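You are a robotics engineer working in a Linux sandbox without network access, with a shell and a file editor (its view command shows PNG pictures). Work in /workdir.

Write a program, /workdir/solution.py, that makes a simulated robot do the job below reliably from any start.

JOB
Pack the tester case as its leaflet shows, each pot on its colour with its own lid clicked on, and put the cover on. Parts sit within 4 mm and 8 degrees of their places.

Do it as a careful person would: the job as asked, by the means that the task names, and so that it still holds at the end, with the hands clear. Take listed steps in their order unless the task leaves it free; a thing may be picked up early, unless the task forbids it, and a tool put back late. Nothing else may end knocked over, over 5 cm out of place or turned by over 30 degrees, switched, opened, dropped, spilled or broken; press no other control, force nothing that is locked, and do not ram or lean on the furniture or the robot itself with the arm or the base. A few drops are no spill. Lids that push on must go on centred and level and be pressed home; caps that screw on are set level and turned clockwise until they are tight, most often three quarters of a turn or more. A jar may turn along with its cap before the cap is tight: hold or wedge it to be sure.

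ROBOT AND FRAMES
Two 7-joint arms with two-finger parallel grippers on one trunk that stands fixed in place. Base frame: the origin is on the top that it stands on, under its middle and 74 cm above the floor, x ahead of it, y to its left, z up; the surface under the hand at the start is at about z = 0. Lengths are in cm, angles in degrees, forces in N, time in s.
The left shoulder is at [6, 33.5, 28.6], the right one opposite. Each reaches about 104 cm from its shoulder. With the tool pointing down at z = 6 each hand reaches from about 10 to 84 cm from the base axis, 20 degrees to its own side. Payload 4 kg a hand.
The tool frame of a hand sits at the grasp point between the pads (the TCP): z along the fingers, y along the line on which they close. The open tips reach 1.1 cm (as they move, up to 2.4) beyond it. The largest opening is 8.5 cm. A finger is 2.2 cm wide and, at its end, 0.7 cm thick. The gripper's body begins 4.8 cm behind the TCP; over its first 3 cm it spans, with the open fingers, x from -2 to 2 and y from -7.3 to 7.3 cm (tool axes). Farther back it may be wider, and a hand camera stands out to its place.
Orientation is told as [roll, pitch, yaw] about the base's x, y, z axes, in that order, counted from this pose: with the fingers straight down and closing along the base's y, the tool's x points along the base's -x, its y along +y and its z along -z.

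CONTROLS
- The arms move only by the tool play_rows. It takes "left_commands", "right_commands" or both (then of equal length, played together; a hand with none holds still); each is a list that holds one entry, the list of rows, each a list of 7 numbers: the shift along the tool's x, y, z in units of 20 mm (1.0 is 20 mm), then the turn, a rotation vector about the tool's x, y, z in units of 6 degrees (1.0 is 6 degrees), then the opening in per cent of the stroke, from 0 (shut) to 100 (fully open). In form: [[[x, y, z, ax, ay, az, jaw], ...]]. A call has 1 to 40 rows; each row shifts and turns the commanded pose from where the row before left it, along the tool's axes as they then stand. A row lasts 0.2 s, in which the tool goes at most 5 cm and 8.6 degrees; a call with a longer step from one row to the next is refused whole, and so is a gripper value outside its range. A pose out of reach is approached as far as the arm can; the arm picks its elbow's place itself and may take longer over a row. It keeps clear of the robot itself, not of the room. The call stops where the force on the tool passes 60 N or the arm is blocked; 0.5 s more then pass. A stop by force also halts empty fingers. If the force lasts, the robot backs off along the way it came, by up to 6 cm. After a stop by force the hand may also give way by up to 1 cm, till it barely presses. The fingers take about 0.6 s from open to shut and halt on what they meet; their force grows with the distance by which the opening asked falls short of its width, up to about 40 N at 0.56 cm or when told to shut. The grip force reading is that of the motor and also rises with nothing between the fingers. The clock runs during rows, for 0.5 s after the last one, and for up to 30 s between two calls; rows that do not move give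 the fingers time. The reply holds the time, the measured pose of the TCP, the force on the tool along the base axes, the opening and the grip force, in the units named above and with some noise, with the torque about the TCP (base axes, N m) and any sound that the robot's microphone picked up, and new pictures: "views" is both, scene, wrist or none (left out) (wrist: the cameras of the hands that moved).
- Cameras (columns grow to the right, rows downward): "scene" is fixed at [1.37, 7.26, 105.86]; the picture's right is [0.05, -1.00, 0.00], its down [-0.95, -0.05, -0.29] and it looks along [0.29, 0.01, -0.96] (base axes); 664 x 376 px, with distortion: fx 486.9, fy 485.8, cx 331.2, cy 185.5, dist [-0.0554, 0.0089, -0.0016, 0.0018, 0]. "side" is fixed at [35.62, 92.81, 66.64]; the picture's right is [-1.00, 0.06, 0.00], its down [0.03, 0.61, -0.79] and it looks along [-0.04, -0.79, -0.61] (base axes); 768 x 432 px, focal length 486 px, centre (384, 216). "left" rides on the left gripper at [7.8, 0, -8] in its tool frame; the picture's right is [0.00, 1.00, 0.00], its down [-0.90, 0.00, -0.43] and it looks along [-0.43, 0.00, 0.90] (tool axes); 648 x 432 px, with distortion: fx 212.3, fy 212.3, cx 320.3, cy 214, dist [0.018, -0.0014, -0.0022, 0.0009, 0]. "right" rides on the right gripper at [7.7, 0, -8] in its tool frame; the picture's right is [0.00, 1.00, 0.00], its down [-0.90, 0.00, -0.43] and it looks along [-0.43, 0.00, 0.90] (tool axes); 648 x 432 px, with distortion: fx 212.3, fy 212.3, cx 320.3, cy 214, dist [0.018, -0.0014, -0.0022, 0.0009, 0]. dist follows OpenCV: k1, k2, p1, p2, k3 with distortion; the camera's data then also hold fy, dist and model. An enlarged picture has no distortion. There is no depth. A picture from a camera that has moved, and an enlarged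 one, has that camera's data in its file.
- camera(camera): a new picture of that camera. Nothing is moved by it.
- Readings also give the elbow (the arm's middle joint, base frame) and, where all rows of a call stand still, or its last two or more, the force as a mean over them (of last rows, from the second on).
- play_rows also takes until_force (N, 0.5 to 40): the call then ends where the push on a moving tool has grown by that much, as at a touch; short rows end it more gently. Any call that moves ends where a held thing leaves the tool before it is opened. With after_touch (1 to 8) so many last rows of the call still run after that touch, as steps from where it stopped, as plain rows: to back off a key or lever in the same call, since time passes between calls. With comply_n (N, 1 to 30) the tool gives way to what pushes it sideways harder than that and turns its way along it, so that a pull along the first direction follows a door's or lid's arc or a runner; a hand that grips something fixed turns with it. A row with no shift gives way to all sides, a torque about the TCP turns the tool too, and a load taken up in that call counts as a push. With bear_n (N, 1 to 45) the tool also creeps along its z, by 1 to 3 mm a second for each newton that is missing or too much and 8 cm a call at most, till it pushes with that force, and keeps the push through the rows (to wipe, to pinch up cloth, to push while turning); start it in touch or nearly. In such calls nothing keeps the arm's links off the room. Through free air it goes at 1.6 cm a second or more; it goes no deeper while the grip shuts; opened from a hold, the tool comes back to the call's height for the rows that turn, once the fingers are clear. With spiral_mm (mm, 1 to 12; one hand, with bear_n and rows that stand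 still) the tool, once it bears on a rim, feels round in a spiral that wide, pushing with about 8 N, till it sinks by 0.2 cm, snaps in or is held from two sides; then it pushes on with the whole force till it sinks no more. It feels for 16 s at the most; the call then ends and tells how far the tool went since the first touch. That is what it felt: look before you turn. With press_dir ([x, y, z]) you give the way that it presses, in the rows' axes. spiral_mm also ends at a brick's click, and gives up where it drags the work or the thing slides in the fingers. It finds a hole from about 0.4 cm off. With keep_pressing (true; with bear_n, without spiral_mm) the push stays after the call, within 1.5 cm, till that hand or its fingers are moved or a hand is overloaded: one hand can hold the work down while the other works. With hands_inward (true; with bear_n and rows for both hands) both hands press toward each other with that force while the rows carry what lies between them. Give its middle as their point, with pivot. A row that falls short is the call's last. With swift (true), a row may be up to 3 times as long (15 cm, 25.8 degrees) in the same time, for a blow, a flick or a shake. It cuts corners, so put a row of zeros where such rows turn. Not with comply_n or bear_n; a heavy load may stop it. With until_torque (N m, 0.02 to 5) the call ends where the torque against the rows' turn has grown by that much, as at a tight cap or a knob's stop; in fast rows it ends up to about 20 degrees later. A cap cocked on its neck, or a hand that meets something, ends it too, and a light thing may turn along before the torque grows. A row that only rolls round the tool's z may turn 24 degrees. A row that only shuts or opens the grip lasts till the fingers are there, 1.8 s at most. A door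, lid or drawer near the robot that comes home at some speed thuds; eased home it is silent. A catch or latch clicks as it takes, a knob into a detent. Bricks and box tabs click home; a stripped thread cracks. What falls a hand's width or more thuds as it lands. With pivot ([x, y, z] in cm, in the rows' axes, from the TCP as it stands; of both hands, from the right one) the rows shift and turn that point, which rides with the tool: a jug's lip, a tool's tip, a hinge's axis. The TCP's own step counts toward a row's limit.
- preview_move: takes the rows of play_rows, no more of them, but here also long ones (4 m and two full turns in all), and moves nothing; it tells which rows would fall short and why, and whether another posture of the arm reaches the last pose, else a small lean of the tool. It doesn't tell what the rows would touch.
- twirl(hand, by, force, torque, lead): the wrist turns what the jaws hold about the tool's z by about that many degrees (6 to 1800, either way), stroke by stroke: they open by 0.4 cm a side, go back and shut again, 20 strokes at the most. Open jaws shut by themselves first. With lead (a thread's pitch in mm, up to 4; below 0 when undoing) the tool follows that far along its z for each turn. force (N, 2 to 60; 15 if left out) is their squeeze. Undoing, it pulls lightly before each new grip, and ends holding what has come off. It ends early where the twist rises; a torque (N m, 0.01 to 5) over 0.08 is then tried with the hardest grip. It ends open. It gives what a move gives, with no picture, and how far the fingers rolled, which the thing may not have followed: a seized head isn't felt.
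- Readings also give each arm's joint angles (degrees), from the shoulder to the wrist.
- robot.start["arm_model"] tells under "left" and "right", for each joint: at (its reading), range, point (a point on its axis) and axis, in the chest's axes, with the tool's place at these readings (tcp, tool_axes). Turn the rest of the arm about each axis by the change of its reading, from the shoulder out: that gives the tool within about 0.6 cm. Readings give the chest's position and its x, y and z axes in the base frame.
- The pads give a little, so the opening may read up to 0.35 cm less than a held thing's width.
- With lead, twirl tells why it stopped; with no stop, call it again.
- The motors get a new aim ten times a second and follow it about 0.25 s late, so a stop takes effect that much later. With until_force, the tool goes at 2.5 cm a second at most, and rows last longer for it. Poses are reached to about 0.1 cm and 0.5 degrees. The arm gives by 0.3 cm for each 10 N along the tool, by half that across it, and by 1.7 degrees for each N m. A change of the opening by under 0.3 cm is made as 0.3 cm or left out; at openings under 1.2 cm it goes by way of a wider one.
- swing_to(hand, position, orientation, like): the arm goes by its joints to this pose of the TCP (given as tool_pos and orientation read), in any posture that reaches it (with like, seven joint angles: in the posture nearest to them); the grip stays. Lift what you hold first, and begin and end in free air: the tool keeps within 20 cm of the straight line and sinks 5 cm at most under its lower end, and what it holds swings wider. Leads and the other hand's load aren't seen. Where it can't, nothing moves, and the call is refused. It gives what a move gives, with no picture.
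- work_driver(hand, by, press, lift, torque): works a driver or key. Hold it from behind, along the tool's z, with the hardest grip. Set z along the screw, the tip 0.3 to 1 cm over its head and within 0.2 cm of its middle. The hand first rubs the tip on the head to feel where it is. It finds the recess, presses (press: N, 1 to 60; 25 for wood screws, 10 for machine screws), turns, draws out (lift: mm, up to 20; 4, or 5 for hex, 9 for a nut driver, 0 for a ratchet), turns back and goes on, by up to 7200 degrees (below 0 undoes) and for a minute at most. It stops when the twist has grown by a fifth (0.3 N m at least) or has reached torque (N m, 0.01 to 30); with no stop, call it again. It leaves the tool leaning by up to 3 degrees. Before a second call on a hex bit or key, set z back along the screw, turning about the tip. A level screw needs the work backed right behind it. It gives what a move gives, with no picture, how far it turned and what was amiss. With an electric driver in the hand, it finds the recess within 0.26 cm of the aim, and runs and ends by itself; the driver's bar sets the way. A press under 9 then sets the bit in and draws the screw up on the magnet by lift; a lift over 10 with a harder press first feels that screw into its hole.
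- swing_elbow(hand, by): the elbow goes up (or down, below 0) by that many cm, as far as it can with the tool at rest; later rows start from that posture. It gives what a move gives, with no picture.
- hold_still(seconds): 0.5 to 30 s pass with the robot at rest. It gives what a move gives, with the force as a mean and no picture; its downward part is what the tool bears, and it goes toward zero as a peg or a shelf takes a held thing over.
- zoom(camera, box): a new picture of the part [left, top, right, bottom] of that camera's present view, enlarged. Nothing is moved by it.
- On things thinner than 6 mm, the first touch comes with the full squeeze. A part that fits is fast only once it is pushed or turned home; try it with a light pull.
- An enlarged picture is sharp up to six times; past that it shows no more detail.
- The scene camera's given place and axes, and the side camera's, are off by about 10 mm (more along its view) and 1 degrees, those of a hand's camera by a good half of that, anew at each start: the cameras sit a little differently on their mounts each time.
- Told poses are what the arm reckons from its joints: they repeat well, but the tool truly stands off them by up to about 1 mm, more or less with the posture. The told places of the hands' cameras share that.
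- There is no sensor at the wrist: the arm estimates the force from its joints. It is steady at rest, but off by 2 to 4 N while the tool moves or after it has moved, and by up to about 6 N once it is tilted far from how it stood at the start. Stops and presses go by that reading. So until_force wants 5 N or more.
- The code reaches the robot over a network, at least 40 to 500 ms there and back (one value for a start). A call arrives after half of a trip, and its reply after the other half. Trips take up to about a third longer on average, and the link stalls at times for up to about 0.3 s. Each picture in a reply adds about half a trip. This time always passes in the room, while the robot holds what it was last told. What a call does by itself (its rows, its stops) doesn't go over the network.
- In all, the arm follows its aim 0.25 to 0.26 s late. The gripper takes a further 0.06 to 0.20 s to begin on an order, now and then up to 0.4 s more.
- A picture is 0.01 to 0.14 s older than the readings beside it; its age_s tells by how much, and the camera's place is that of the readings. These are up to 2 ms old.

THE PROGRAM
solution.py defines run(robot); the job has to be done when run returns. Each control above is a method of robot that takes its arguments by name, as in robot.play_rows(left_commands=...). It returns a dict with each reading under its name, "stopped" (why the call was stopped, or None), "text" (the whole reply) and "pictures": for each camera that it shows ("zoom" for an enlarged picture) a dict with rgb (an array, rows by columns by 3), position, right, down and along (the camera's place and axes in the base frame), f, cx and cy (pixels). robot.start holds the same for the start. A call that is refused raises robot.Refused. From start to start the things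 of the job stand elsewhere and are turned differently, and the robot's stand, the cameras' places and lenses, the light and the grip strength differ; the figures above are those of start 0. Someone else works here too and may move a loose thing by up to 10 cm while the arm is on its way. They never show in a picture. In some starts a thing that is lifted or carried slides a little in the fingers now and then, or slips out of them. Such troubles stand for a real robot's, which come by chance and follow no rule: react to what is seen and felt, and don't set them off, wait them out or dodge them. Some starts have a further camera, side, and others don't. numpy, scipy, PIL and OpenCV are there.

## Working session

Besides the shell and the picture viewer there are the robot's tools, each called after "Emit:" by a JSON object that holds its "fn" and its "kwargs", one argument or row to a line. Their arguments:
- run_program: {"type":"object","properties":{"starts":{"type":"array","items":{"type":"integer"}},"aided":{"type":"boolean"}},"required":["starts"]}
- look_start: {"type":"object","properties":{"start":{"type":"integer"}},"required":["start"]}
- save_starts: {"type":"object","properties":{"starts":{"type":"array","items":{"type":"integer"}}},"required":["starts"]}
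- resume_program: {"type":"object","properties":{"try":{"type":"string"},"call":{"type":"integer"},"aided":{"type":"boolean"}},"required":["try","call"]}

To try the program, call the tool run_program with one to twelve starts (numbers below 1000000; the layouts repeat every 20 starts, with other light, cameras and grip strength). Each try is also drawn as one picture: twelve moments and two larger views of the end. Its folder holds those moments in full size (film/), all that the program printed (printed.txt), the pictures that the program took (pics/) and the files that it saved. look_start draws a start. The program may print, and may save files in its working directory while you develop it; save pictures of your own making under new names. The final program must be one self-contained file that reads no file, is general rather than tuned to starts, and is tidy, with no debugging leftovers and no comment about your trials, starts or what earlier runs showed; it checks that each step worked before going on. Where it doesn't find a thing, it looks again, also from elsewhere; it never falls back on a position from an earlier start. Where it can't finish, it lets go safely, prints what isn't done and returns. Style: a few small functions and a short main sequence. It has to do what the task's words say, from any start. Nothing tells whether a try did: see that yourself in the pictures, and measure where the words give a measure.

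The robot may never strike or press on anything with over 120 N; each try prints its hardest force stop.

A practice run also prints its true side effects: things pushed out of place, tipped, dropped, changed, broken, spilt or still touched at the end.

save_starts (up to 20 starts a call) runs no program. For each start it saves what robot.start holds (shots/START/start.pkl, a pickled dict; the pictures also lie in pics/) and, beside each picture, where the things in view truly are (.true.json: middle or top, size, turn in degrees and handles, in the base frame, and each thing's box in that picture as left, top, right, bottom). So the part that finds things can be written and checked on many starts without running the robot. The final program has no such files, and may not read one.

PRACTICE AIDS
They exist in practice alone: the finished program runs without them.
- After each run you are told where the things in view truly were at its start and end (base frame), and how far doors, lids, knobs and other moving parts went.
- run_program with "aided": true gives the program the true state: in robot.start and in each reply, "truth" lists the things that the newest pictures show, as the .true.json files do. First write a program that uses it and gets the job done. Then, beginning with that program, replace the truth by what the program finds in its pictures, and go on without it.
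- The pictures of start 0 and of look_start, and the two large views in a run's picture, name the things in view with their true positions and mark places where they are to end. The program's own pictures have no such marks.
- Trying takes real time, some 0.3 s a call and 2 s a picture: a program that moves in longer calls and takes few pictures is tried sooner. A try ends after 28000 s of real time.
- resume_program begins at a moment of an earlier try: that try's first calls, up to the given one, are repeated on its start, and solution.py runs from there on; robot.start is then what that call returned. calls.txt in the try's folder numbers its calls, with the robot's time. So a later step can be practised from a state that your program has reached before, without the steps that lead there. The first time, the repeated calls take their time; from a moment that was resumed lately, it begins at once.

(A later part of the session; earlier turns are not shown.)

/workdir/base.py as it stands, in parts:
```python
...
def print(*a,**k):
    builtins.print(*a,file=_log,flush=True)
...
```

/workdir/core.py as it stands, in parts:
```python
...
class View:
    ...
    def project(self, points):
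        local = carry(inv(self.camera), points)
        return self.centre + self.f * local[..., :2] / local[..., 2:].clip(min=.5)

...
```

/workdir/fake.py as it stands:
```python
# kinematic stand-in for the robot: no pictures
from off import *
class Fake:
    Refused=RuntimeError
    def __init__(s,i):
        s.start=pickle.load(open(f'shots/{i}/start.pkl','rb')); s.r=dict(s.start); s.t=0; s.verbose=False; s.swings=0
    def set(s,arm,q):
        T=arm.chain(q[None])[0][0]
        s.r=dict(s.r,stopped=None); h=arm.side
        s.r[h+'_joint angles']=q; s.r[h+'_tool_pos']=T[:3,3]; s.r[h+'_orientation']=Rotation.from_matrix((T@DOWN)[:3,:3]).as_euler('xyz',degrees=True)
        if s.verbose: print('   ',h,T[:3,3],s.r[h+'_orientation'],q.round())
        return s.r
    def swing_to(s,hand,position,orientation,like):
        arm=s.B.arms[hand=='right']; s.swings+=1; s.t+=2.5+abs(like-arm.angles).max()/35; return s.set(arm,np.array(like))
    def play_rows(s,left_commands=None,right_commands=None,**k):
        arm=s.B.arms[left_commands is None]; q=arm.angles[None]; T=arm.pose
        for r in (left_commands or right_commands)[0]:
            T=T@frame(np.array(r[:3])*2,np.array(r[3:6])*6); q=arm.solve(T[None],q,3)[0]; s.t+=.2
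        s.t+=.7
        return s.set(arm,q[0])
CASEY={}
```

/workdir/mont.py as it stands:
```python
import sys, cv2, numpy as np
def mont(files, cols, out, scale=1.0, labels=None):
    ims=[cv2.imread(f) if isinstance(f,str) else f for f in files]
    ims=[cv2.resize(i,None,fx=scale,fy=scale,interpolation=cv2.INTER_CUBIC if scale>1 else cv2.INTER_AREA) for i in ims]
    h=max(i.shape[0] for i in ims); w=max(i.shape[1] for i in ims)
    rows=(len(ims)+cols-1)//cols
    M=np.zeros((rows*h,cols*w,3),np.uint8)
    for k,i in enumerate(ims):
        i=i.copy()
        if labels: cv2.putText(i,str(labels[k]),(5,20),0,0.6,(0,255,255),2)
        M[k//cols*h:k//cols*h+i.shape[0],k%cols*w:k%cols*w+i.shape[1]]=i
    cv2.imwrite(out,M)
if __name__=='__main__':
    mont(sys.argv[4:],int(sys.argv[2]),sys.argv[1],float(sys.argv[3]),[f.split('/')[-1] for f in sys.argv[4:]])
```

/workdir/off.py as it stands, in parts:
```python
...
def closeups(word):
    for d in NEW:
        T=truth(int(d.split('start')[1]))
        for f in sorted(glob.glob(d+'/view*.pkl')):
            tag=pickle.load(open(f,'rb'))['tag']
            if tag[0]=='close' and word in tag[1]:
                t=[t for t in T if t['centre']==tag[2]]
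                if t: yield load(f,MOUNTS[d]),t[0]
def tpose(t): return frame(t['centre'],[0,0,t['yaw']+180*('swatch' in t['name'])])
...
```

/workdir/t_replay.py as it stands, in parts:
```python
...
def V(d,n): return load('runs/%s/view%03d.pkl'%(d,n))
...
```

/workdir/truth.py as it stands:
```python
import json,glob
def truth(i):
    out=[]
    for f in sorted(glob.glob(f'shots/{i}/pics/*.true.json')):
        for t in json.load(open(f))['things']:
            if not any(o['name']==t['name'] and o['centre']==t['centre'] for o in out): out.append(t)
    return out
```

```bash
cd /workdir && cat t_replay.py off.py; ls runs | tail -20; du -sh runs; df -h . | tail -1
```

```text
from fake import *
import time,sys
from mont import mont
def restore(v,i):
    F=Fake(i%20); B=F.B=Bench(F); b=v.rec['belief']; B.case.pose=b['case']; B.board.pose=B.room.pose=b['board']
    for a in B.arms:
        if a.side==v.side: a.pose=v.rec['pose']; a.gap=v.rec['gap']; B.busy=a
    for p,(pose,h,last) in zip(B.parts,b['parts']):
        p.pose=pose; p.last=last
        if h: p.pass_to(B.case if h=='case' else B.arms[h=='right'])
    return B
def V(d,n): return load('runs/%s/view%03d.pkl'%(d,n))
def part(B,n): return [p for p in B.parts if p.name==n][0]
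def show(v,B,s=1,extra=()):
    im=img(v,s)
    for t in [B.case]+B.known(): draw(im,v,t,B.things(),s)
    for t in extra: draw(im,v,t,[t],s,(255,0,255))
    return im
def survey_views(d):
    vs=[]; 
    for f in sorted(glob.glob('runs/%s/view*.pkl'%d)):
        r=pickle.load(open(f,'rb'))
        if r['tag']!='start': nxt=f; break
        vs.append(f)
    vs=[load(f) for f in vs]
    out=[]
    for a,b in zip(vs,vs[1:]):
        if a.f<220<b.f and norm(a.told-b.told)<3 and norm(a.rec['pose']-b.rec['pose'])<.1: out+=[a,b]
    return out,load(nxt)
import pickle,glob,types,os
from core import *
np.set_printoptions(precision=2, suppress=True, linewidth=200)
def P6(p): return None if p is None else np.r_[p[:3, 3], turn_of(p)]
def load(f, mount=None):
    r=pickle.load(open(f,'rb')); r['rgb']=cv2.imdecode(r['rgb'],1)
    arm=types.SimpleNamespace(gains=r['gains'],mount=r['mount'] if mount is None else mount[r['side']],gap=r['gap'],pose=r['pose'])
    v=View(r,arm); v.rec=r; v.file=f; v.tag=r['tag']; v.side=r['side']; return v
def views(d,tag=None,side=None,mount=None):
    out=[]
    for f in sorted(glob.glob(d+'/view*.pkl')):
        r=pickle.load(open(f,'rb')); t=r['tag'] if isinstance(r['tag'],str) else r['tag'][0]
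        if (tag is None or t in tag.split()) and side in (None,r['side']): out.append(load(f,mount))
    return out
def img(v,s=1): 
    im=np.uint8(np.clip(v.rgb[...,::-1]*255,0,255))
    return cv2.resize(im,None,fx=s,fy=s,interpolation=cv2.INTER_CUBIC) if s!=1 else im.copy()
def draw(im,v,thing,others=(),s=1,col=(0,255,0)):
    used=thing.shape.outline(carry(inv(thing.pose),v.eye[None]))[0]
    p=carry(thing.pose,thing.shape.edges[used]); p=p[v.shows(p,thing,list(others) or [thing])]
    for q in (v.project(p)+.5)*s-.5: cv2.circle(im,(int(q[0]*16),int(q[1]*16)),8,col,-1,cv2.LINE_AA,4)
    return im
NEW=sorted(glob.glob('runs/010_start*'))
DIRS=['runs/008_start0']+['runs/009_start%d'%i for i in (1,4,6,8,11,15,18)]
MOUNTS=pickle.load(open('tmp/mounts.pkl','rb')) if os.path.exists('tmp/mounts.pkl') else {}
def resid(v,t,others=None,s=1.5,gain=15,reach=.12):
    l,n,f,_=v.match(t,others or [t],reach); n=n/norm(n,axis=1,keepdims=True); p=v.project(carry(t.pose,l)); r=((f-p)*n).sum(-1)
    im=img(v,s)
    for a,b,c in zip(p,n,r):
        a=(a+.5)*s-.5
        if abs(c)<8: cv2.line(im,tuple(np.int32(a*16)),tuple(np.int32((a+b*c*gain)*16)),(0,255,255),1,cv2.LINE_AA,4)
        cv2.circle(im,tuple(np.int32(a*16)),20,(0,0,255) if abs(c)>=8 else (0,255,0),-1,cv2.LINE_AA,4)
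    return im
from truth import truth
def closeups(word):
    for d in NEW:
        T=truth(int(d.split('start')[1]))
        for f in sorted(glob.glob(d+'/view*.pkl')):
            tag=pickle.load(open(f,'rb'))['tag']
            if tag[0]=='close' and word in tag[1]:
                t=[t for t in T if t['centre']==tag[2]]
                if t: yield load(f,MOUNTS[d]),t[0]
def tpose(t): return frame(t['centre'],[0,0,t['yaw']+180*('swatch' in t['name'])])
def dims(make,x0,word,free=np.diag([.3,.3,.1,.1,.1,1]),step=.05,rounds=3,sel=lambda t:t['tilt']<1):
    """fits the shape's dimensions by coordinate search on the robust edge cost"""
    from scipy.spatial import cKDTree
    D=[(v,tpose(t)) for v,t in closeups(word) if sel(t)]; x=np.array(x0,float)
    for r in range(rounds):
        shape=make(*x); H=np.eye(len(x))*1e-3; g=np.zeros(len(x)); S=[];M=[];Q=[]
        alts=[make(*(x+step*e)) for e in np.eye(len(x))]
        for v,p in D:
            th=Thing('',shape,p); S.append(fit(th,[v],[th],free,.3)); Q.append(P6(inv(p)@th.pose)); l,n,f,_=v.match(th,[th],.12); n=n/norm(n,axis=1,keepdims=True)
            k=cKDTree(shape.edges).query(l)[1]; px=v.project(carry(th.pose,l)); res=((px-f)*n).sum(-1); J=[]
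            for a in alts:
                d=(a.quadmid-shape.quadmid)[shape.edge_ids[k]]
                J.append(((v.project(carry(th.pose,l+d))-px)*n).sum(-1)/step)
            P=np.array([((v.project(carry(nudge(th.pose,.01*e),l))-px)*n).sum(-1)/.01 for e in free]); J=np.array(J); w=1/(1+(res/1.)**2)**2
            A=P*w@P.T+np.eye(len(free))*3; Bm=J*w@P.T
            H+=J*w@J.T-Bm@np.linalg.solve(A,Bm.T); g+=J*w@res; M.append(np.median(abs(res)))
        x-=np.linalg.solve(H+np.eye(len(x))*5,g); print(word,x.round(3).tolist(),'support',np.mean(S).round(2),np.min(S).round(2),'px',np.mean(M).round(2),np.mean(Q,0),np.std(Q,0))
    return x
_se=Shape.sample_edges
def _se2(self,quads,paints,sides):
    _se(self,quads,paints,sides)
    starts=quads[sides[:,0],0]; runs=quads[sides[:,0],sides[:,2]]-starts; ends=np.cumsum(norm(runs,axis=1))
    self.edge_ids=np.searchsorted(ends,np.arange(0,ends[-1],.1+self.radius/40),'right'); self.quadmid=starts+runs/2
Shape.sample_edges=_se2
009_start6
009_start8
010_start10
010_start12
010_start13
010_start14
010_start16
010_start17
010_start19
010_start2
010_start3
010_start5
010_start7
010_start9
011_start0
011_start3
012_start0
012_start19
012_start3
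012_start7
965M	runs
/dev/vda        252G  2.5G   79G   4% /
```

View /workdir/start0/pics/000_scene.png

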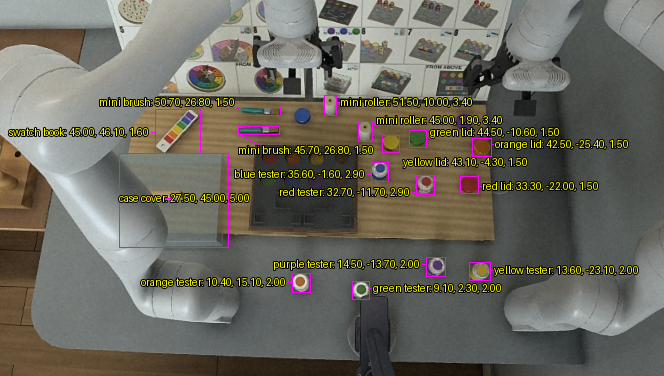

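```bash
cd /workdir && grep -nE "^PART|proud|check|pressed|TROUBLE|view|found" runs/012_start0/log.txt | sed -n '/PART brush/,$p' | cut -c1-200 | head -70
```

```text
248:PART brush 0 [ 50.55  26.7    1.54   3.34  -3.41 -92.76]
251:  view 60 brush f=435
252:   found brush 1.49 [50.65 26.95  1.46] tilt 1.0 moved 0.28
260:  view 61 brush f=212
262:  view 62 brush f=212
263:  view 63 brush f=701
265:   proud 0.25 hold [  0.37   0.09   2.42 178.96   0.03 -18.23] [ 0.86 69.31  0.55] case [31.64 15.3  -0.06  0.    0.   -0.19] [ 0.81 36.33  1.  ]
268:  view 64 brush f=357
269:   check brush 1.44 [ -7.65   5.46   4.16   0.25   0.35 -90.3 ] [-7.73  5.5   3.9 ] [ 0.84 52.23  0.97]
270:PART brush 0 [ 45.61  27.     1.5    0.52   0.48 -88.07]
273:  view 65 brush f=464
274:   found brush 1.53 [45.64 26.71  1.46] tilt 0.0 moved 0.29
282:  view 66 brush f=212
284:  view 67 brush f=212
285:  view 68 brush f=642
287:   proud 0.54 hold [   0.12   -0.02    2.05    1.12 -178.1    -0.01] [ 0.87 67.61  0.58] case [31.75 15.26 -0.02  0.    0.   -0.54] [ 0.84 37.25  1.  ]
290:  view 69 brush f=212
291:  view 70 brush f=637
293:   proud 0.6 hold [   0.16   -0.02    1.98    1.31 -177.2    -0.07] [ 0.83 66.33  0.6 ] case [31.76 15.26 -0.02  0.    0.   -0.57] [ 0.84 36.23  1.  ]
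296:  view 71 brush f=212
297:  view 72 brush f=637
299:   proud 0.6 hold [   0.15   -0.02    1.93    1.03 -176.09   -0.11] [ 0.85 65.85  0.59] case [31.74 15.26 -0.02  0.    0.   -0.49] [ 0.85 34.61  1.  ]
302:  view 73 brush f=212
303:  view 74 brush f=642
305:   proud 0.56 hold [   0.15   -0.03    1.94    1.06 -175.18   -0.12] [ 0.84 64.63  0.57] case [31.73 15.26 -0.    0.    0.   -0.54] [ 0.84 34.36  1.  ]
307:TROUBLE it does not go in
311:  view 75 brush f=212
313:  view 76 brush f=212
314:  view 77 brush f=654
316:   proud 0.17 hold [   0.09   -0.01    2.15    0.04 -175.38   -0.19] [ 0.84 64.52  0.54] case [31.73 15.26 -0.    0.    0.   -0.54] [ 0.84 34.36  1.  ]
319:PART brush 1 None
326:  view 78 brush f=212
327:  view 79 brush f=411
328:   found brush 1.46 [24.99 -4.45  1.51] tilt 6.0 moved 0.14
332:  view 80 brush f=442
333:   found brush 1.55 [25.07 -4.58  1.5 ] tilt 0.0 moved 0.15
341:  view 81 brush f=212
343:  view 82 brush f=212
344:  view 83 brush f=620
346:   proud 0.36 hold [   0.18    0.12    2.21    0.5  -178.57    0.13] [ 0.89 62.82  0.63] case [31.83 15.34 -0.05  0.    0.   -0.08] [ 0.85 33.59  1.  ]
349:  view 84 brush f=212
350:  view 85 brush f=620
352:   proud 0.3 hold [   0.14    0.12    2.2     0.32 -176.48    0.07] [ 0.89 61.05  0.62] case [31.83 15.31 -0.05  0.    0.   -0.09] [ 0.85 31.08  1.  ]
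355:  view 86 brush f=212
356:  view 87 brush f=628
358:   proud 0.59 hold [   0.19    0.09    2.12    0.41 -174.33    0.03] [ 0.86 59.25  0.61] case [31.81 15.32 -0.03  0.    0.   -0.06] [ 0.84 30.91  0.96]
361:  view 88 brush f=212
362:  view 89 brush f=640
364:   proud 0.62 hold [   0.25    0.07    2.      0.35 -173.42   -0.  ] [ 0.78 58.71  0.56] case [31.8  15.35 -0.03  0.    0.   -0.05] [ 0.86 30.4   1.  ]
366:TROUBLE it does not go in
370:  view 90 brush f=212
372:  view 91 brush f=212
373:  view 92 brush f=646
375:   proud 0.17 hold [   0.08    0.1     2.25   -0.17 -174.31   -0.11] [ 0.88 59.33  0.6 ] case [31.8  15.35 -0.03  0.    0.   -0.05] [ 0.86 30.4   1.  ]
378:PART brush 2 None
382:  view 93 brush f=212
383:  view 94 brush f=411
384:   found brush 1.55 [24.83 -4.45  1.43] tilt 1.0 moved 0.23
388:  view 95 brush f=461
389:   found brush 1.56 [24.78 -4.26  1.47] tilt 1.0 moved 0.20
397:  view 96 brush f=212
399:  view 97 brush f=212
400:  view 98 brush f=612
402:   proud 0.13 hold [  0.18   0.1    2.29 179.75   0.4    0.8 ] [ 0.76 74.39  0.5 ] case [31.64 15.37  0.01  0.    0.   -0.03] [ 0.73 17.66  1.  ]
405:  view 99 brush f=368
406:   check brush 1.4 [ -7.64  -5.51   4.09   0.87   0.4  -89.36] [-7.73 -5.5   3.9 ] [ 0.75 41.84  0.97]
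407:PART cover 0 [ 27.78  44.96   5.03  -0.57   0.13 -82.64]
412:  view 100 cover f=218
413:   found cover 1.28 [27.42 45.42  4.98] tilt 0.0 moved 0.59
421:  view 101 cover f=212
```

```bash
cd /workdir && cat mont.py fake.py truth.py; ls runs/012_start0 | grep -v view
```

```text
import sys, cv2, numpy as np
def mont(files, cols, out, scale=1.0, labels=None):
    ims=[cv2.imread(f) if isinstance(f,str) else f for f in files]
    ims=[cv2.resize(i,None,fx=scale,fy=scale,interpolation=cv2.INTER_CUBIC if scale>1 else cv2.INTER_AREA) for i in ims]
    h=max(i.shape[0] for i in ims); w=max(i.shape[1] for i in ims)
    rows=(len(ims)+cols-1)//cols
    M=np.zeros((rows*h,cols*w,3),np.uint8)
    for k,i in enumerate(ims):
        i=i.copy()
        if labels: cv2.putText(i,str(labels[k]),(5,20),0,0.6,(0,255,255),2)
        M[k//cols*h:k//cols*h+i.shape[0],k%cols*w:k%cols*w+i.shape[1]]=i
    cv2.imwrite(out,M)
if __name__=='__main__':
    mont(sys.argv[4:],int(sys.argv[2]),sys.argv[1],float(sys.argv[3]),[f.split('/')[-1] for f in sys.argv[4:]])
# kinematic stand-in for the robot: no pictures
from off import *
class Fake:
    Refused=RuntimeError
    def __init__(s,i):
        s.start=pickle.load(open(f'shots/{i}/start.pkl','rb')); s.r=dict(s.start); s.t=0; s.verbose=False; s.swings=0
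    def set(s,arm,q):
        T=arm.chain(q[None])[0][0]
        s.r=dict(s.r,stopped=None); h=arm.side
        s.r[h+'_joint angles']=q; s.r[h+'_tool_pos']=T[:3,3]; s.r[h+'_orientation']=Rotation.from_matrix((T@DOWN)[:3,:3]).as_euler('xyz',degrees=True)
        if s.verbose: print('   ',h,T[:3,3],s.r[h+'_orientation'],q.round())
        return s.r
    def swing_to(s,hand,position,orientation,like):
        arm=s.B.arms[hand=='right']; s.swings+=1; s.t+=2.5+abs(like-arm.angles).max()/35; return s.set(arm,np.array(like))
    def play_rows(s,left_commands=None,right_commands=None,**k):
        arm=s.B.arms[left_commands is None]; q=arm.angles[None]; T=arm.pose
        for r in (left_commands or right_commands)[0]:
            T=T@frame(np.array(r[:3])*2,np.array(r[3:6])*6); q=arm.solve(T[None],q,3)[0]; s.t+=.2
        s.t+=.7
        return s.set(arm,q[0])
CASEY={}
import json,glob
def truth(i):
    out=[]
    for f in sorted(glob.glob(f'shots/{i}/pics/*.true.json')):
        for t in json.load(open(f))['things']:
            if not any(o['name']==t['name'] and o['centre']==t['centre'] for o in out): out.append(t)
    return out
calls.txt
film
film.png
log.txt
pics
printed.txt
solution.py
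```

```bash
cd /workdir && cat > tmp/s1.py <<'E'
import sys; sys.path.insert(0,'.')
from t_replay import *
ims=[]
for n in (63,68,83,98):
    v=V('012_start0',n); ims.append(img(v,1.2))
mont(ims,2,'tmp/a.png')
E
python tmp/s1.py; sed -n 270,300p runs/012_start0/log.txt | cut -c1-220
```

```text
PART brush 0 [ 45.61  27.     1.5    0.52   0.48 -88.07]
  [205] 509.9 swing l n=0  [45.58, 26.94, 13.41] [0.0, 0.5, -88.2] F [-2.5, -1.2, -0.5] gap 1.66  
  [206] 511.4 play_ l n=2  [45.65, 26.96, 12.99] [0.0, 0.8, -87.9] F [-1.6, -1.0, 1.1] gap 4.54  
  view 65 brush f=464
   found brush 1.53 [45.64 26.71  1.46] tilt 0.0 moved 0.29
   look 0.1s missing []
  [208] 514.1 play_ l n=2  [45.63, 26.65, 12.99] [0.0, -0.1, -88.4] F [-1.0, -0.7, -1.8] gap 2.94  
  [209] 518.7 play_ l n=7 {'until_force': 8} [45.6, 26.75, 3.88] [0.0, 0.0, -87.9] F [-0.7, -0.7, 0.4] gap 2.94  
  [210] 520.1 play_ l n=1  [45.61, 26.74, 3.89] [0.0, 0.0, -87.9] F [-0.5, -0.7, 0.9] gap 1.6  
  [211] 522.0 play_ l n=4  [45.62, 26.76, 14.28] [0.0, 0.0, -87.8] F [-2.3, 0.2, -1.4] gap 1.6  
  [212] 526.1 swing l n=0  [23.86, 9.83, 14.32] [-0.2, 0.0, -90.1] F [-0.2, 0.4, 0.5] gap 1.6  
  [213] 527.5 play_ l n=2  [23.8, 9.97, 10.87] [0.3, 0.0, -90.1] F [-2.4, -0.6, 0.0] gap 1.6  
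  view 66 brush f=212
  [215] 531.2 play_ l n=4 {'until_force': 8} [23.99, 9.8, 7.34] [-0.1, -0.5, -90.6] F [-1.6, 0.7, 0.9] gap 1.6  
  view 67 brush f=212
  view 68 brush f=642
  [218] 535.6 play_ l n=10 {'until_force': 6} [24.01, 9.74, 6.47] [-0.1, -1.9, -89.7] F [-3.4, -1.1, 0.8] gap 1.6 stopped in row 8 (left hand): the force on the tool changed by as much as was asked; the commanded pose no
   proud 0.54 hold [   0.12   -0.02    2.05    1.12 -178.1    -0.01] [ 0.87 67.61  0.58] case [31.75 15.26 -0.02  0.    0.   -0.54] [ 0.84 37.25  1.  ]
  [219] 537.0 play_ l n=2  [24.04, 9.7, 7.18] [-0.1, -1.9, -89.7] F [-1.9, 1.0, -1.2] gap 1.6  
  [220] 538.4 play_ l n=2 {'until_force': 8} [24.02, 9.83, 7.28] [-0.1, -1.9, -89.7] F [-1.7, -0.3, -1.6] gap 1.6  
  view 69 brush f=212
  view 70 brush f=637
  [223] 542.7 play_ l n=10 {'until_force': 6} [23.94, 9.78, 6.46] [0.1, -3.1, -89.8] F [-2.6, 0.6, 0.2] gap 1.6 stopped in row 7 (left hand): the force on the tool changed by as much as was asked; the commanded pose now 
   proud 0.6 hold [   0.16   -0.02    1.98    1.31 -177.2    -0.07] [ 0.83 66.33  0.6 ] case [31.76 15.26 -0.02  0.    0.   -0.57] [ 0.84 36.23  1.  ]
  [224] 544.1 play_ l n=2  [23.92, 9.81, 7.16] [0.1, -3.1, -89.8] F [-2.6, 0.0, -2.0] gap 1.6  
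  [225] 545.5 play_ l n=2 {'until_force': 8} [24.01, 9.81, 7.11] [0.0, -2.6, -89.8] F [-1.5, -1.0, -1.7] gap 1.6  
  view 71 brush f=212
  view 72 brush f=637
  [228] 549.9 play_ l n=10 {'until_force': 6} [24.09, 9.63, 6.42] [0.1, -3.9, -89.8] F [-1.7, -1.4, 0.8] gap 1.6 stopped in row 7 (left hand): the force on the tool changed by as much as was asked; the commanded pose now
   proud 0.6 hold [   0.15   -0.02    1.93    1.03 -176.09   -0.11] [ 0.85 65.85  0.59] case [31.74 15.26 -0.02  0.    0.   -0.49] [ 0.85 34.61  1.  ]
  [229] 551.3 play_ l n=2  [24.06, 9.68, 7.09] [0.1, -3.9, -89.8] F [-1.1, 1.0, -1.5] gap 1.6  
```

View /workdir/tmp/a.png

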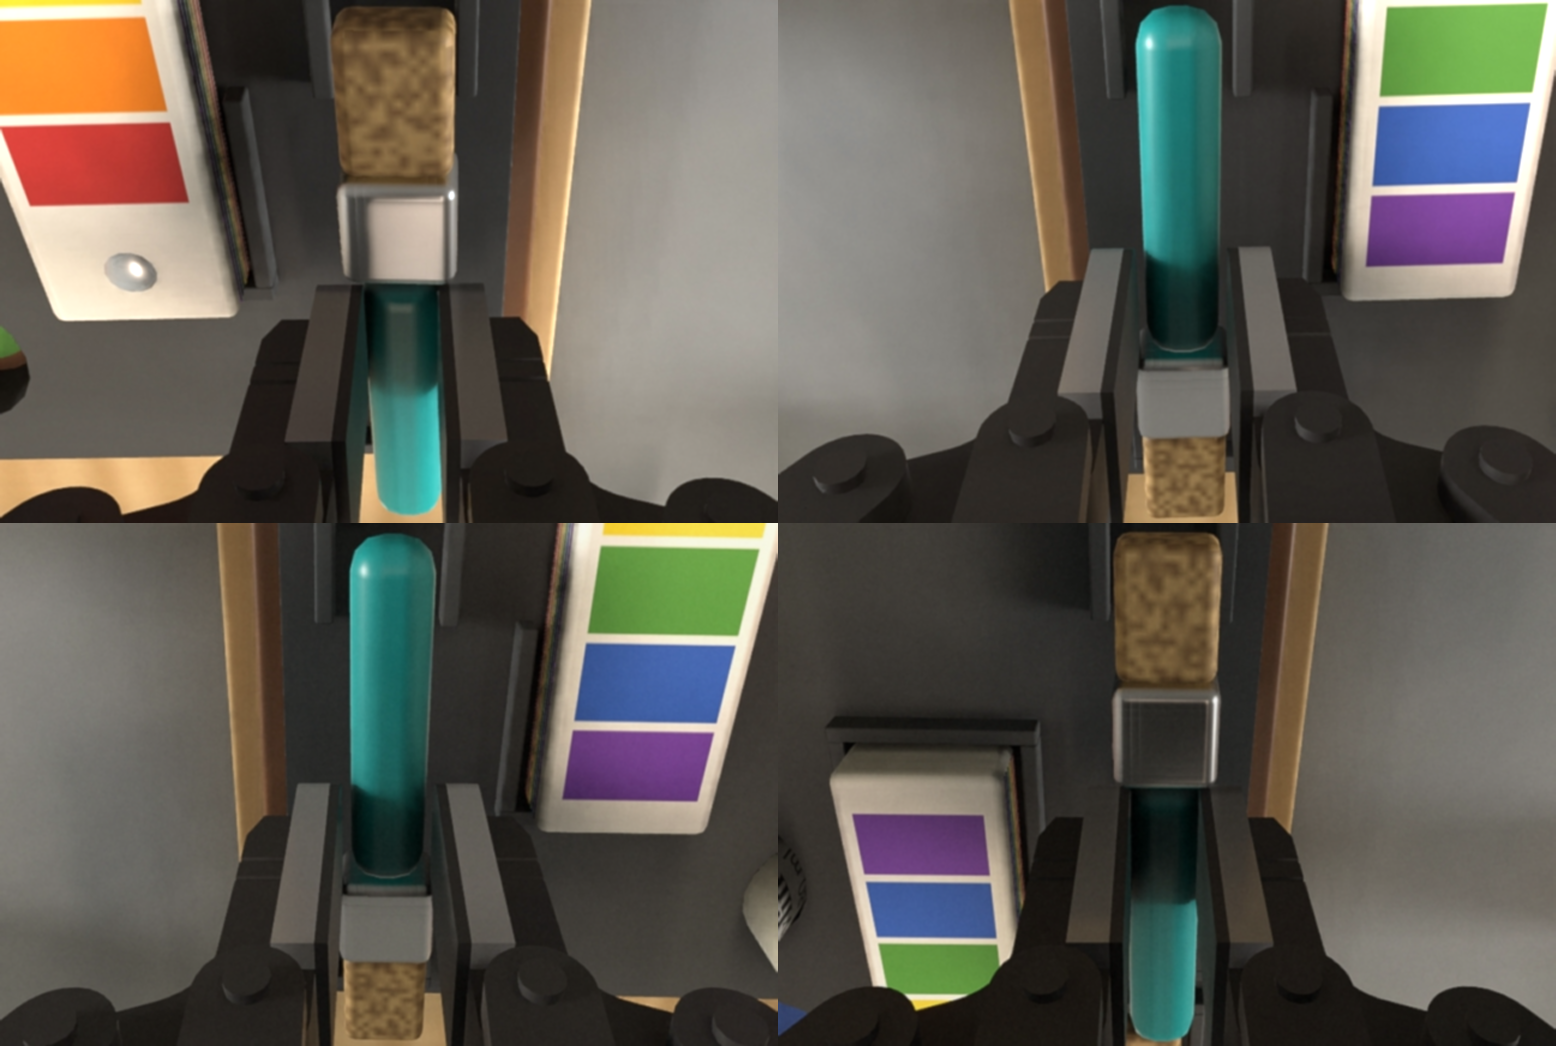

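```bash
cd /workdir && sed -n '407,460p' runs/012_start0/log.txt | cut -c1-200; cat > tmp/s1.py <<'E'
import sys; sys.path.insert(0,'.')
from t_replay import *
ims=[]
for n in (100,101,102,103):
    try: v=V('012_start0',n); ims.append(img(v,1.2))
    except Exception as e: print(e)
mont(ims,2,'tmp/a.png')
E
python tmp/s1.py
```

```text
PART cover 0 [ 27.78  44.96   5.03  -0.57   0.13 -82.64]
  [315] 724.2 swing r n=0  [44.8, -28.62, 30.01] [-0.2, 0.1, 179.6] F [0.3, -0.8, -1.3] gap 1.66  
  [316] 725.6 play_ r n=2  [44.89, -28.63, 29.99] [0.3, 0.1, 179.6] F [0.0, -1.9, -1.0] gap 1.66  
  [317] 730.0 swing l n=0  [27.85, 44.99, 18.78] [0.4, 0.2, 97.4] F [-1.2, 0.6, 1.1] gap 2.08  
  [318] 731.4 play_ l n=2  [27.88, 45.02, 18.89] [0.4, 0.3, 97.5] F [-1.9, 0.5, 0.9] gap 4.61  
  view 100 cover f=218
   found cover 1.28 [27.42 45.42  4.98] tilt 0.0 moved 0.59
   look 0.9s missing []
  [320] 734.3 play_ l n=2  [27.37, 45.45, 18.76] [0.0, 0.0, 91.3] F [-1.2, -0.6, 0.0] gap 3.01  
  [321] 738.9 play_ l n=7 {'until_force': 8} [27.4, 45.4, 9.75] [0.1, 0.0, 91.3] F [-2.1, 0.3, -0.3] gap 3.01  
  [322] 740.6 play_ l n=1  [27.38, 45.4, 9.79] [0.0, -0.1, 91.3] F [-2.2, -1.3, 0.5] gap 1.6  
  [323] 742.5 play_ l n=4  [27.32, 45.39, 20.19] [0.1, 0.0, 91.3] F [-0.9, 0.2, -4.6] gap 1.6  
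  [324] 747.7 swing l n=0  [31.63, 15.35, 20.22] [0.2, 0.3, 89.7] F [-1.5, -0.8, -4.9] gap 1.6  
  [325] 749.1 play_ l n=2  [31.65, 15.35, 16.71] [-0.1, -0.4, 89.7] F [-2.5, -1.4, -3.2] gap 1.6  
  view 101 cover f=212
TROUBLE the case is not to be seen
  [327] 755.4 swing l n=0  [31.27, 43.43, 16.64] [0.6, -0.3, 90.0] F [-1.5, -1.0, -3.8] gap 1.6  
  [328] 756.8 play_ l n=2  [31.19, 43.4, 16.73] [0.7, -0.3, 89.4] F [-2.1, -0.5, -3.7] gap 1.6  
  view 102 cover f=212
  [330] 760.7 play_ l n=5 {'until_force': 8} [31.29, 43.18, 11.94] [0.7, -0.3, 89.4] F [-1.8, -0.2, -1.6] gap 1.6  
  view 103 cover f=212
  view 104 cover f=253
  [333] 766.4 play_ l n=14 {'until_force': 6} [31.31, 43.2, 9.82] [0.3, -0.3, 88.9] F [-3.1, -1.1, -3.5] gap 1.6 stopped in row 14 (left hand): the force on the tool changed by as much as was asked; t
   proud 0.06 hold [  -0.2    -0.01    4.76 -179.32    0.77    1.06] [  0.32 112.09   0.3 ] case [31.67 15.34  0.02  0.    0.   -0.2 ] [ 0.3  27.06 -0.32]
  [334] 767.9 play_ l n=1  [31.35, 43.2, 9.82] [0.8, -0.8, 88.9] F [-3.1, -1.1, -0.3] gap 2.18  
  [335] 769.7 play_ l n=4  [31.25, 43.14, 18.79] [0.8, -0.8, 88.9] F [-2.4, -0.2, -1.0] gap 2.18  
PART cover 1 None
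  [336] 775.4 swing l n=0  [29.13, 43.47, 19.47] [0.0, 0.0, 179.9] F [-0.4, -0.4, -1.0] gap 2.18  
  [337] 777.4 play_ l n=2  [29.05, 43.49, 19.43] [0.0, 0.0, -179.7] F [-2.3, -0.7, -0.3] gap 8.51  
  view 105 cover f=212
  view 106 cover f=421
   found cover 1.15 [31.37 42.72  5.  ] tilt 2.0 moved 0.72
   look 0.7s missing []
  [340] 785.2 swing l n=0  [31.28, 42.9, 18.8] [-0.9, 1.4, 92.0] F [-2.1, -0.1, -1.1] gap 8.51  
  [341] 786.7 play_ l n=2  [31.15, 42.9, 18.78] [-0.9, 1.4, 92.1] F [-2.0, 0.5, -1.5] gap 4.61  
  view 107 cover f=218
   found cover 1.27 [31.22 42.23  5.  ] tilt 0.0 moved 0.51
   look 0.4s missing []
  [343] 789.5 play_ l n=2  [31.25, 42.24, 18.75] [-0.4, -0.4, 88.9] F [-1.8, 0.5, 0.0] gap 3.01  
  [344] 794.1 play_ l n=6 {'until_force': 8} [31.2, 42.17, 9.8] [0.1, -0.3, 88.9] F [-2.6, -1.5, 1.2] gap 3.01  
  [345] 795.7 play_ l n=1  [31.16, 42.18, 9.83] [0.1, -0.4, 88.9] F [-1.7, -0.2, 0.5] gap 1.6  
  [346] 797.7 play_ l n=4  [31.14, 42.23, 20.23] [0.1, -0.3, 88.9] F [-2.5, -0.3, -3.7] gap 1.6  
  [347] 802.7 swing l n=0  [31.6, 15.27, 20.19] [-0.1, 0.1, 90.0] F [-1.6, 0.4, -4.6] gap 1.6  
  [348] 804.1 play_ l n=2  [31.61, 15.35, 16.76] [0.3, -0.2, 89.6] F [-1.9, -0.9, -2.6] gap 1.6  
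  view 108 cover f=212
TROUBLE the case is not to be seen
  [350] 806.9 play_ l n=2  [31.56, 15.39, 17.62] [0.3, -0.2, 89.5] F [-0.5, 0.1, -4.5] gap 1.6  
  [351] 811.7 swing l n=0  [31.25, 41.79, 17.14] [0.3, 2.3, 89.5] F [-1.0, -1.6, -3.5] gap 1.6  
  [352] 813.1 play_ l n=2  [31.24, 41.8, 17.12] [0.2, 2.8, 89.5] F [-2.2, -0.1, -3.6] gap 1.6  
  view 109 cover f=212
  [354] 817.0 play_ l n=5 {'until_force': 8} [31.18, 41.82, 12.3] [-0.2, 2.7, 89.5] F [-0.2, 0.6, -3.0] gap 1.6  
  view 110 cover f=212
  view 111 cover f=288
  [357] 822.7 play_ l n=15 {'until_force': 6} [31.21, 41.89, 10.29] [0.1, 2.0, 89.7] F [-2.2, 0.3, -1.7] gap 1.6 stopped in row 15 (left hand): the force on the tool changed by as much as was asked; t
```

View /workdir/tmp/a.png

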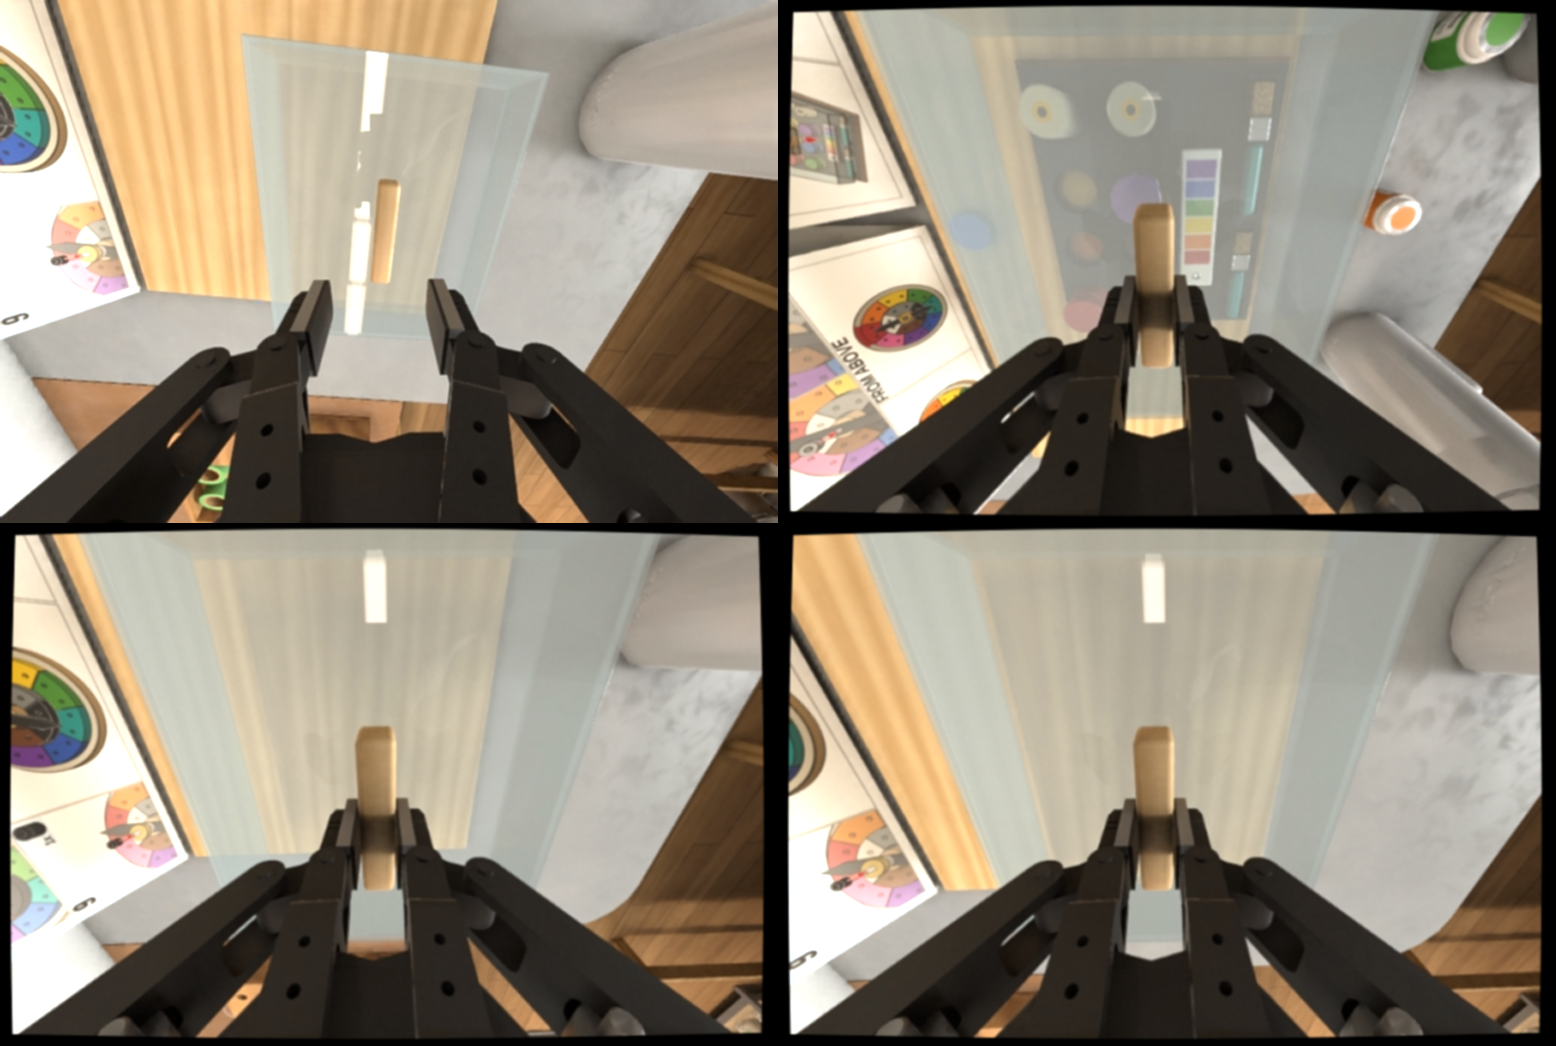

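```bash
cd /workdir && cat t_bias.py; cat > tmp/s2.py <<'E'
import sys; sys.path.insert(0,'.')
from t_replay import *
ims=[]
for v,t in closeups('brush'):
    p=tpose(t); c=v.project(p[:3,3][None])[0]
    im=img(v); ims.append(im)
    if len(ims)==4: break
mont(ims,2,'tmp/a.png',1.2)
E
python tmp/s2.py
```

```text
from t_replay import *
from t_find import tname
def allviews(d): return [load(f) for f in sorted(glob.glob('runs/%s/view*.pkl'%d))]
if __name__=='__main__':
  S={}
  for d in sys.argv[1:]:
    i=int(d.split('start')[1]); T=truth(i%20); seen=set()
    for v in allviews(d):
        if v.tag=='start' or v.f<250: continue
        B=restore(v,i)
        if B.held_by(*B.arms): continue
        for t in T:
            n=tname(t['name']); c=np.array(t['centre'])
            ps=[p for p in B.parts if p.name==n and (p.pose if p.pose is not None else p.last) is not None and norm((p.pose if p.pose is not None else p.last)[:3,3]-c)<.6]
            if not ps or t['tilt']>1 or norm(v.eye-c)>30 or n!=v.tag: continue
            p=ps[0]; p.pose=p.pose if p.pose is not None else p.last
            p.pose=frame(c,[0,0,np.degrees(np.arctan2(p.pose[1,0],p.pose[0,0]))])
            s=fit(p,[v],B.things(),np.diag([.5,.5,.5,.01,.01,3]),.3)
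            if s>.6: S.setdefault(n.split()[-1],[]).append(np.r_[carry(inv(v.camera),p.pose[None,:3,3])[0]-carry(inv(v.camera),c[None])[0],p.pose[2,3]-c[2],norm(v.eye-c),s,i,v.side=='left'])
  for k,a in S.items(): print(k); print(np.array(a))
```

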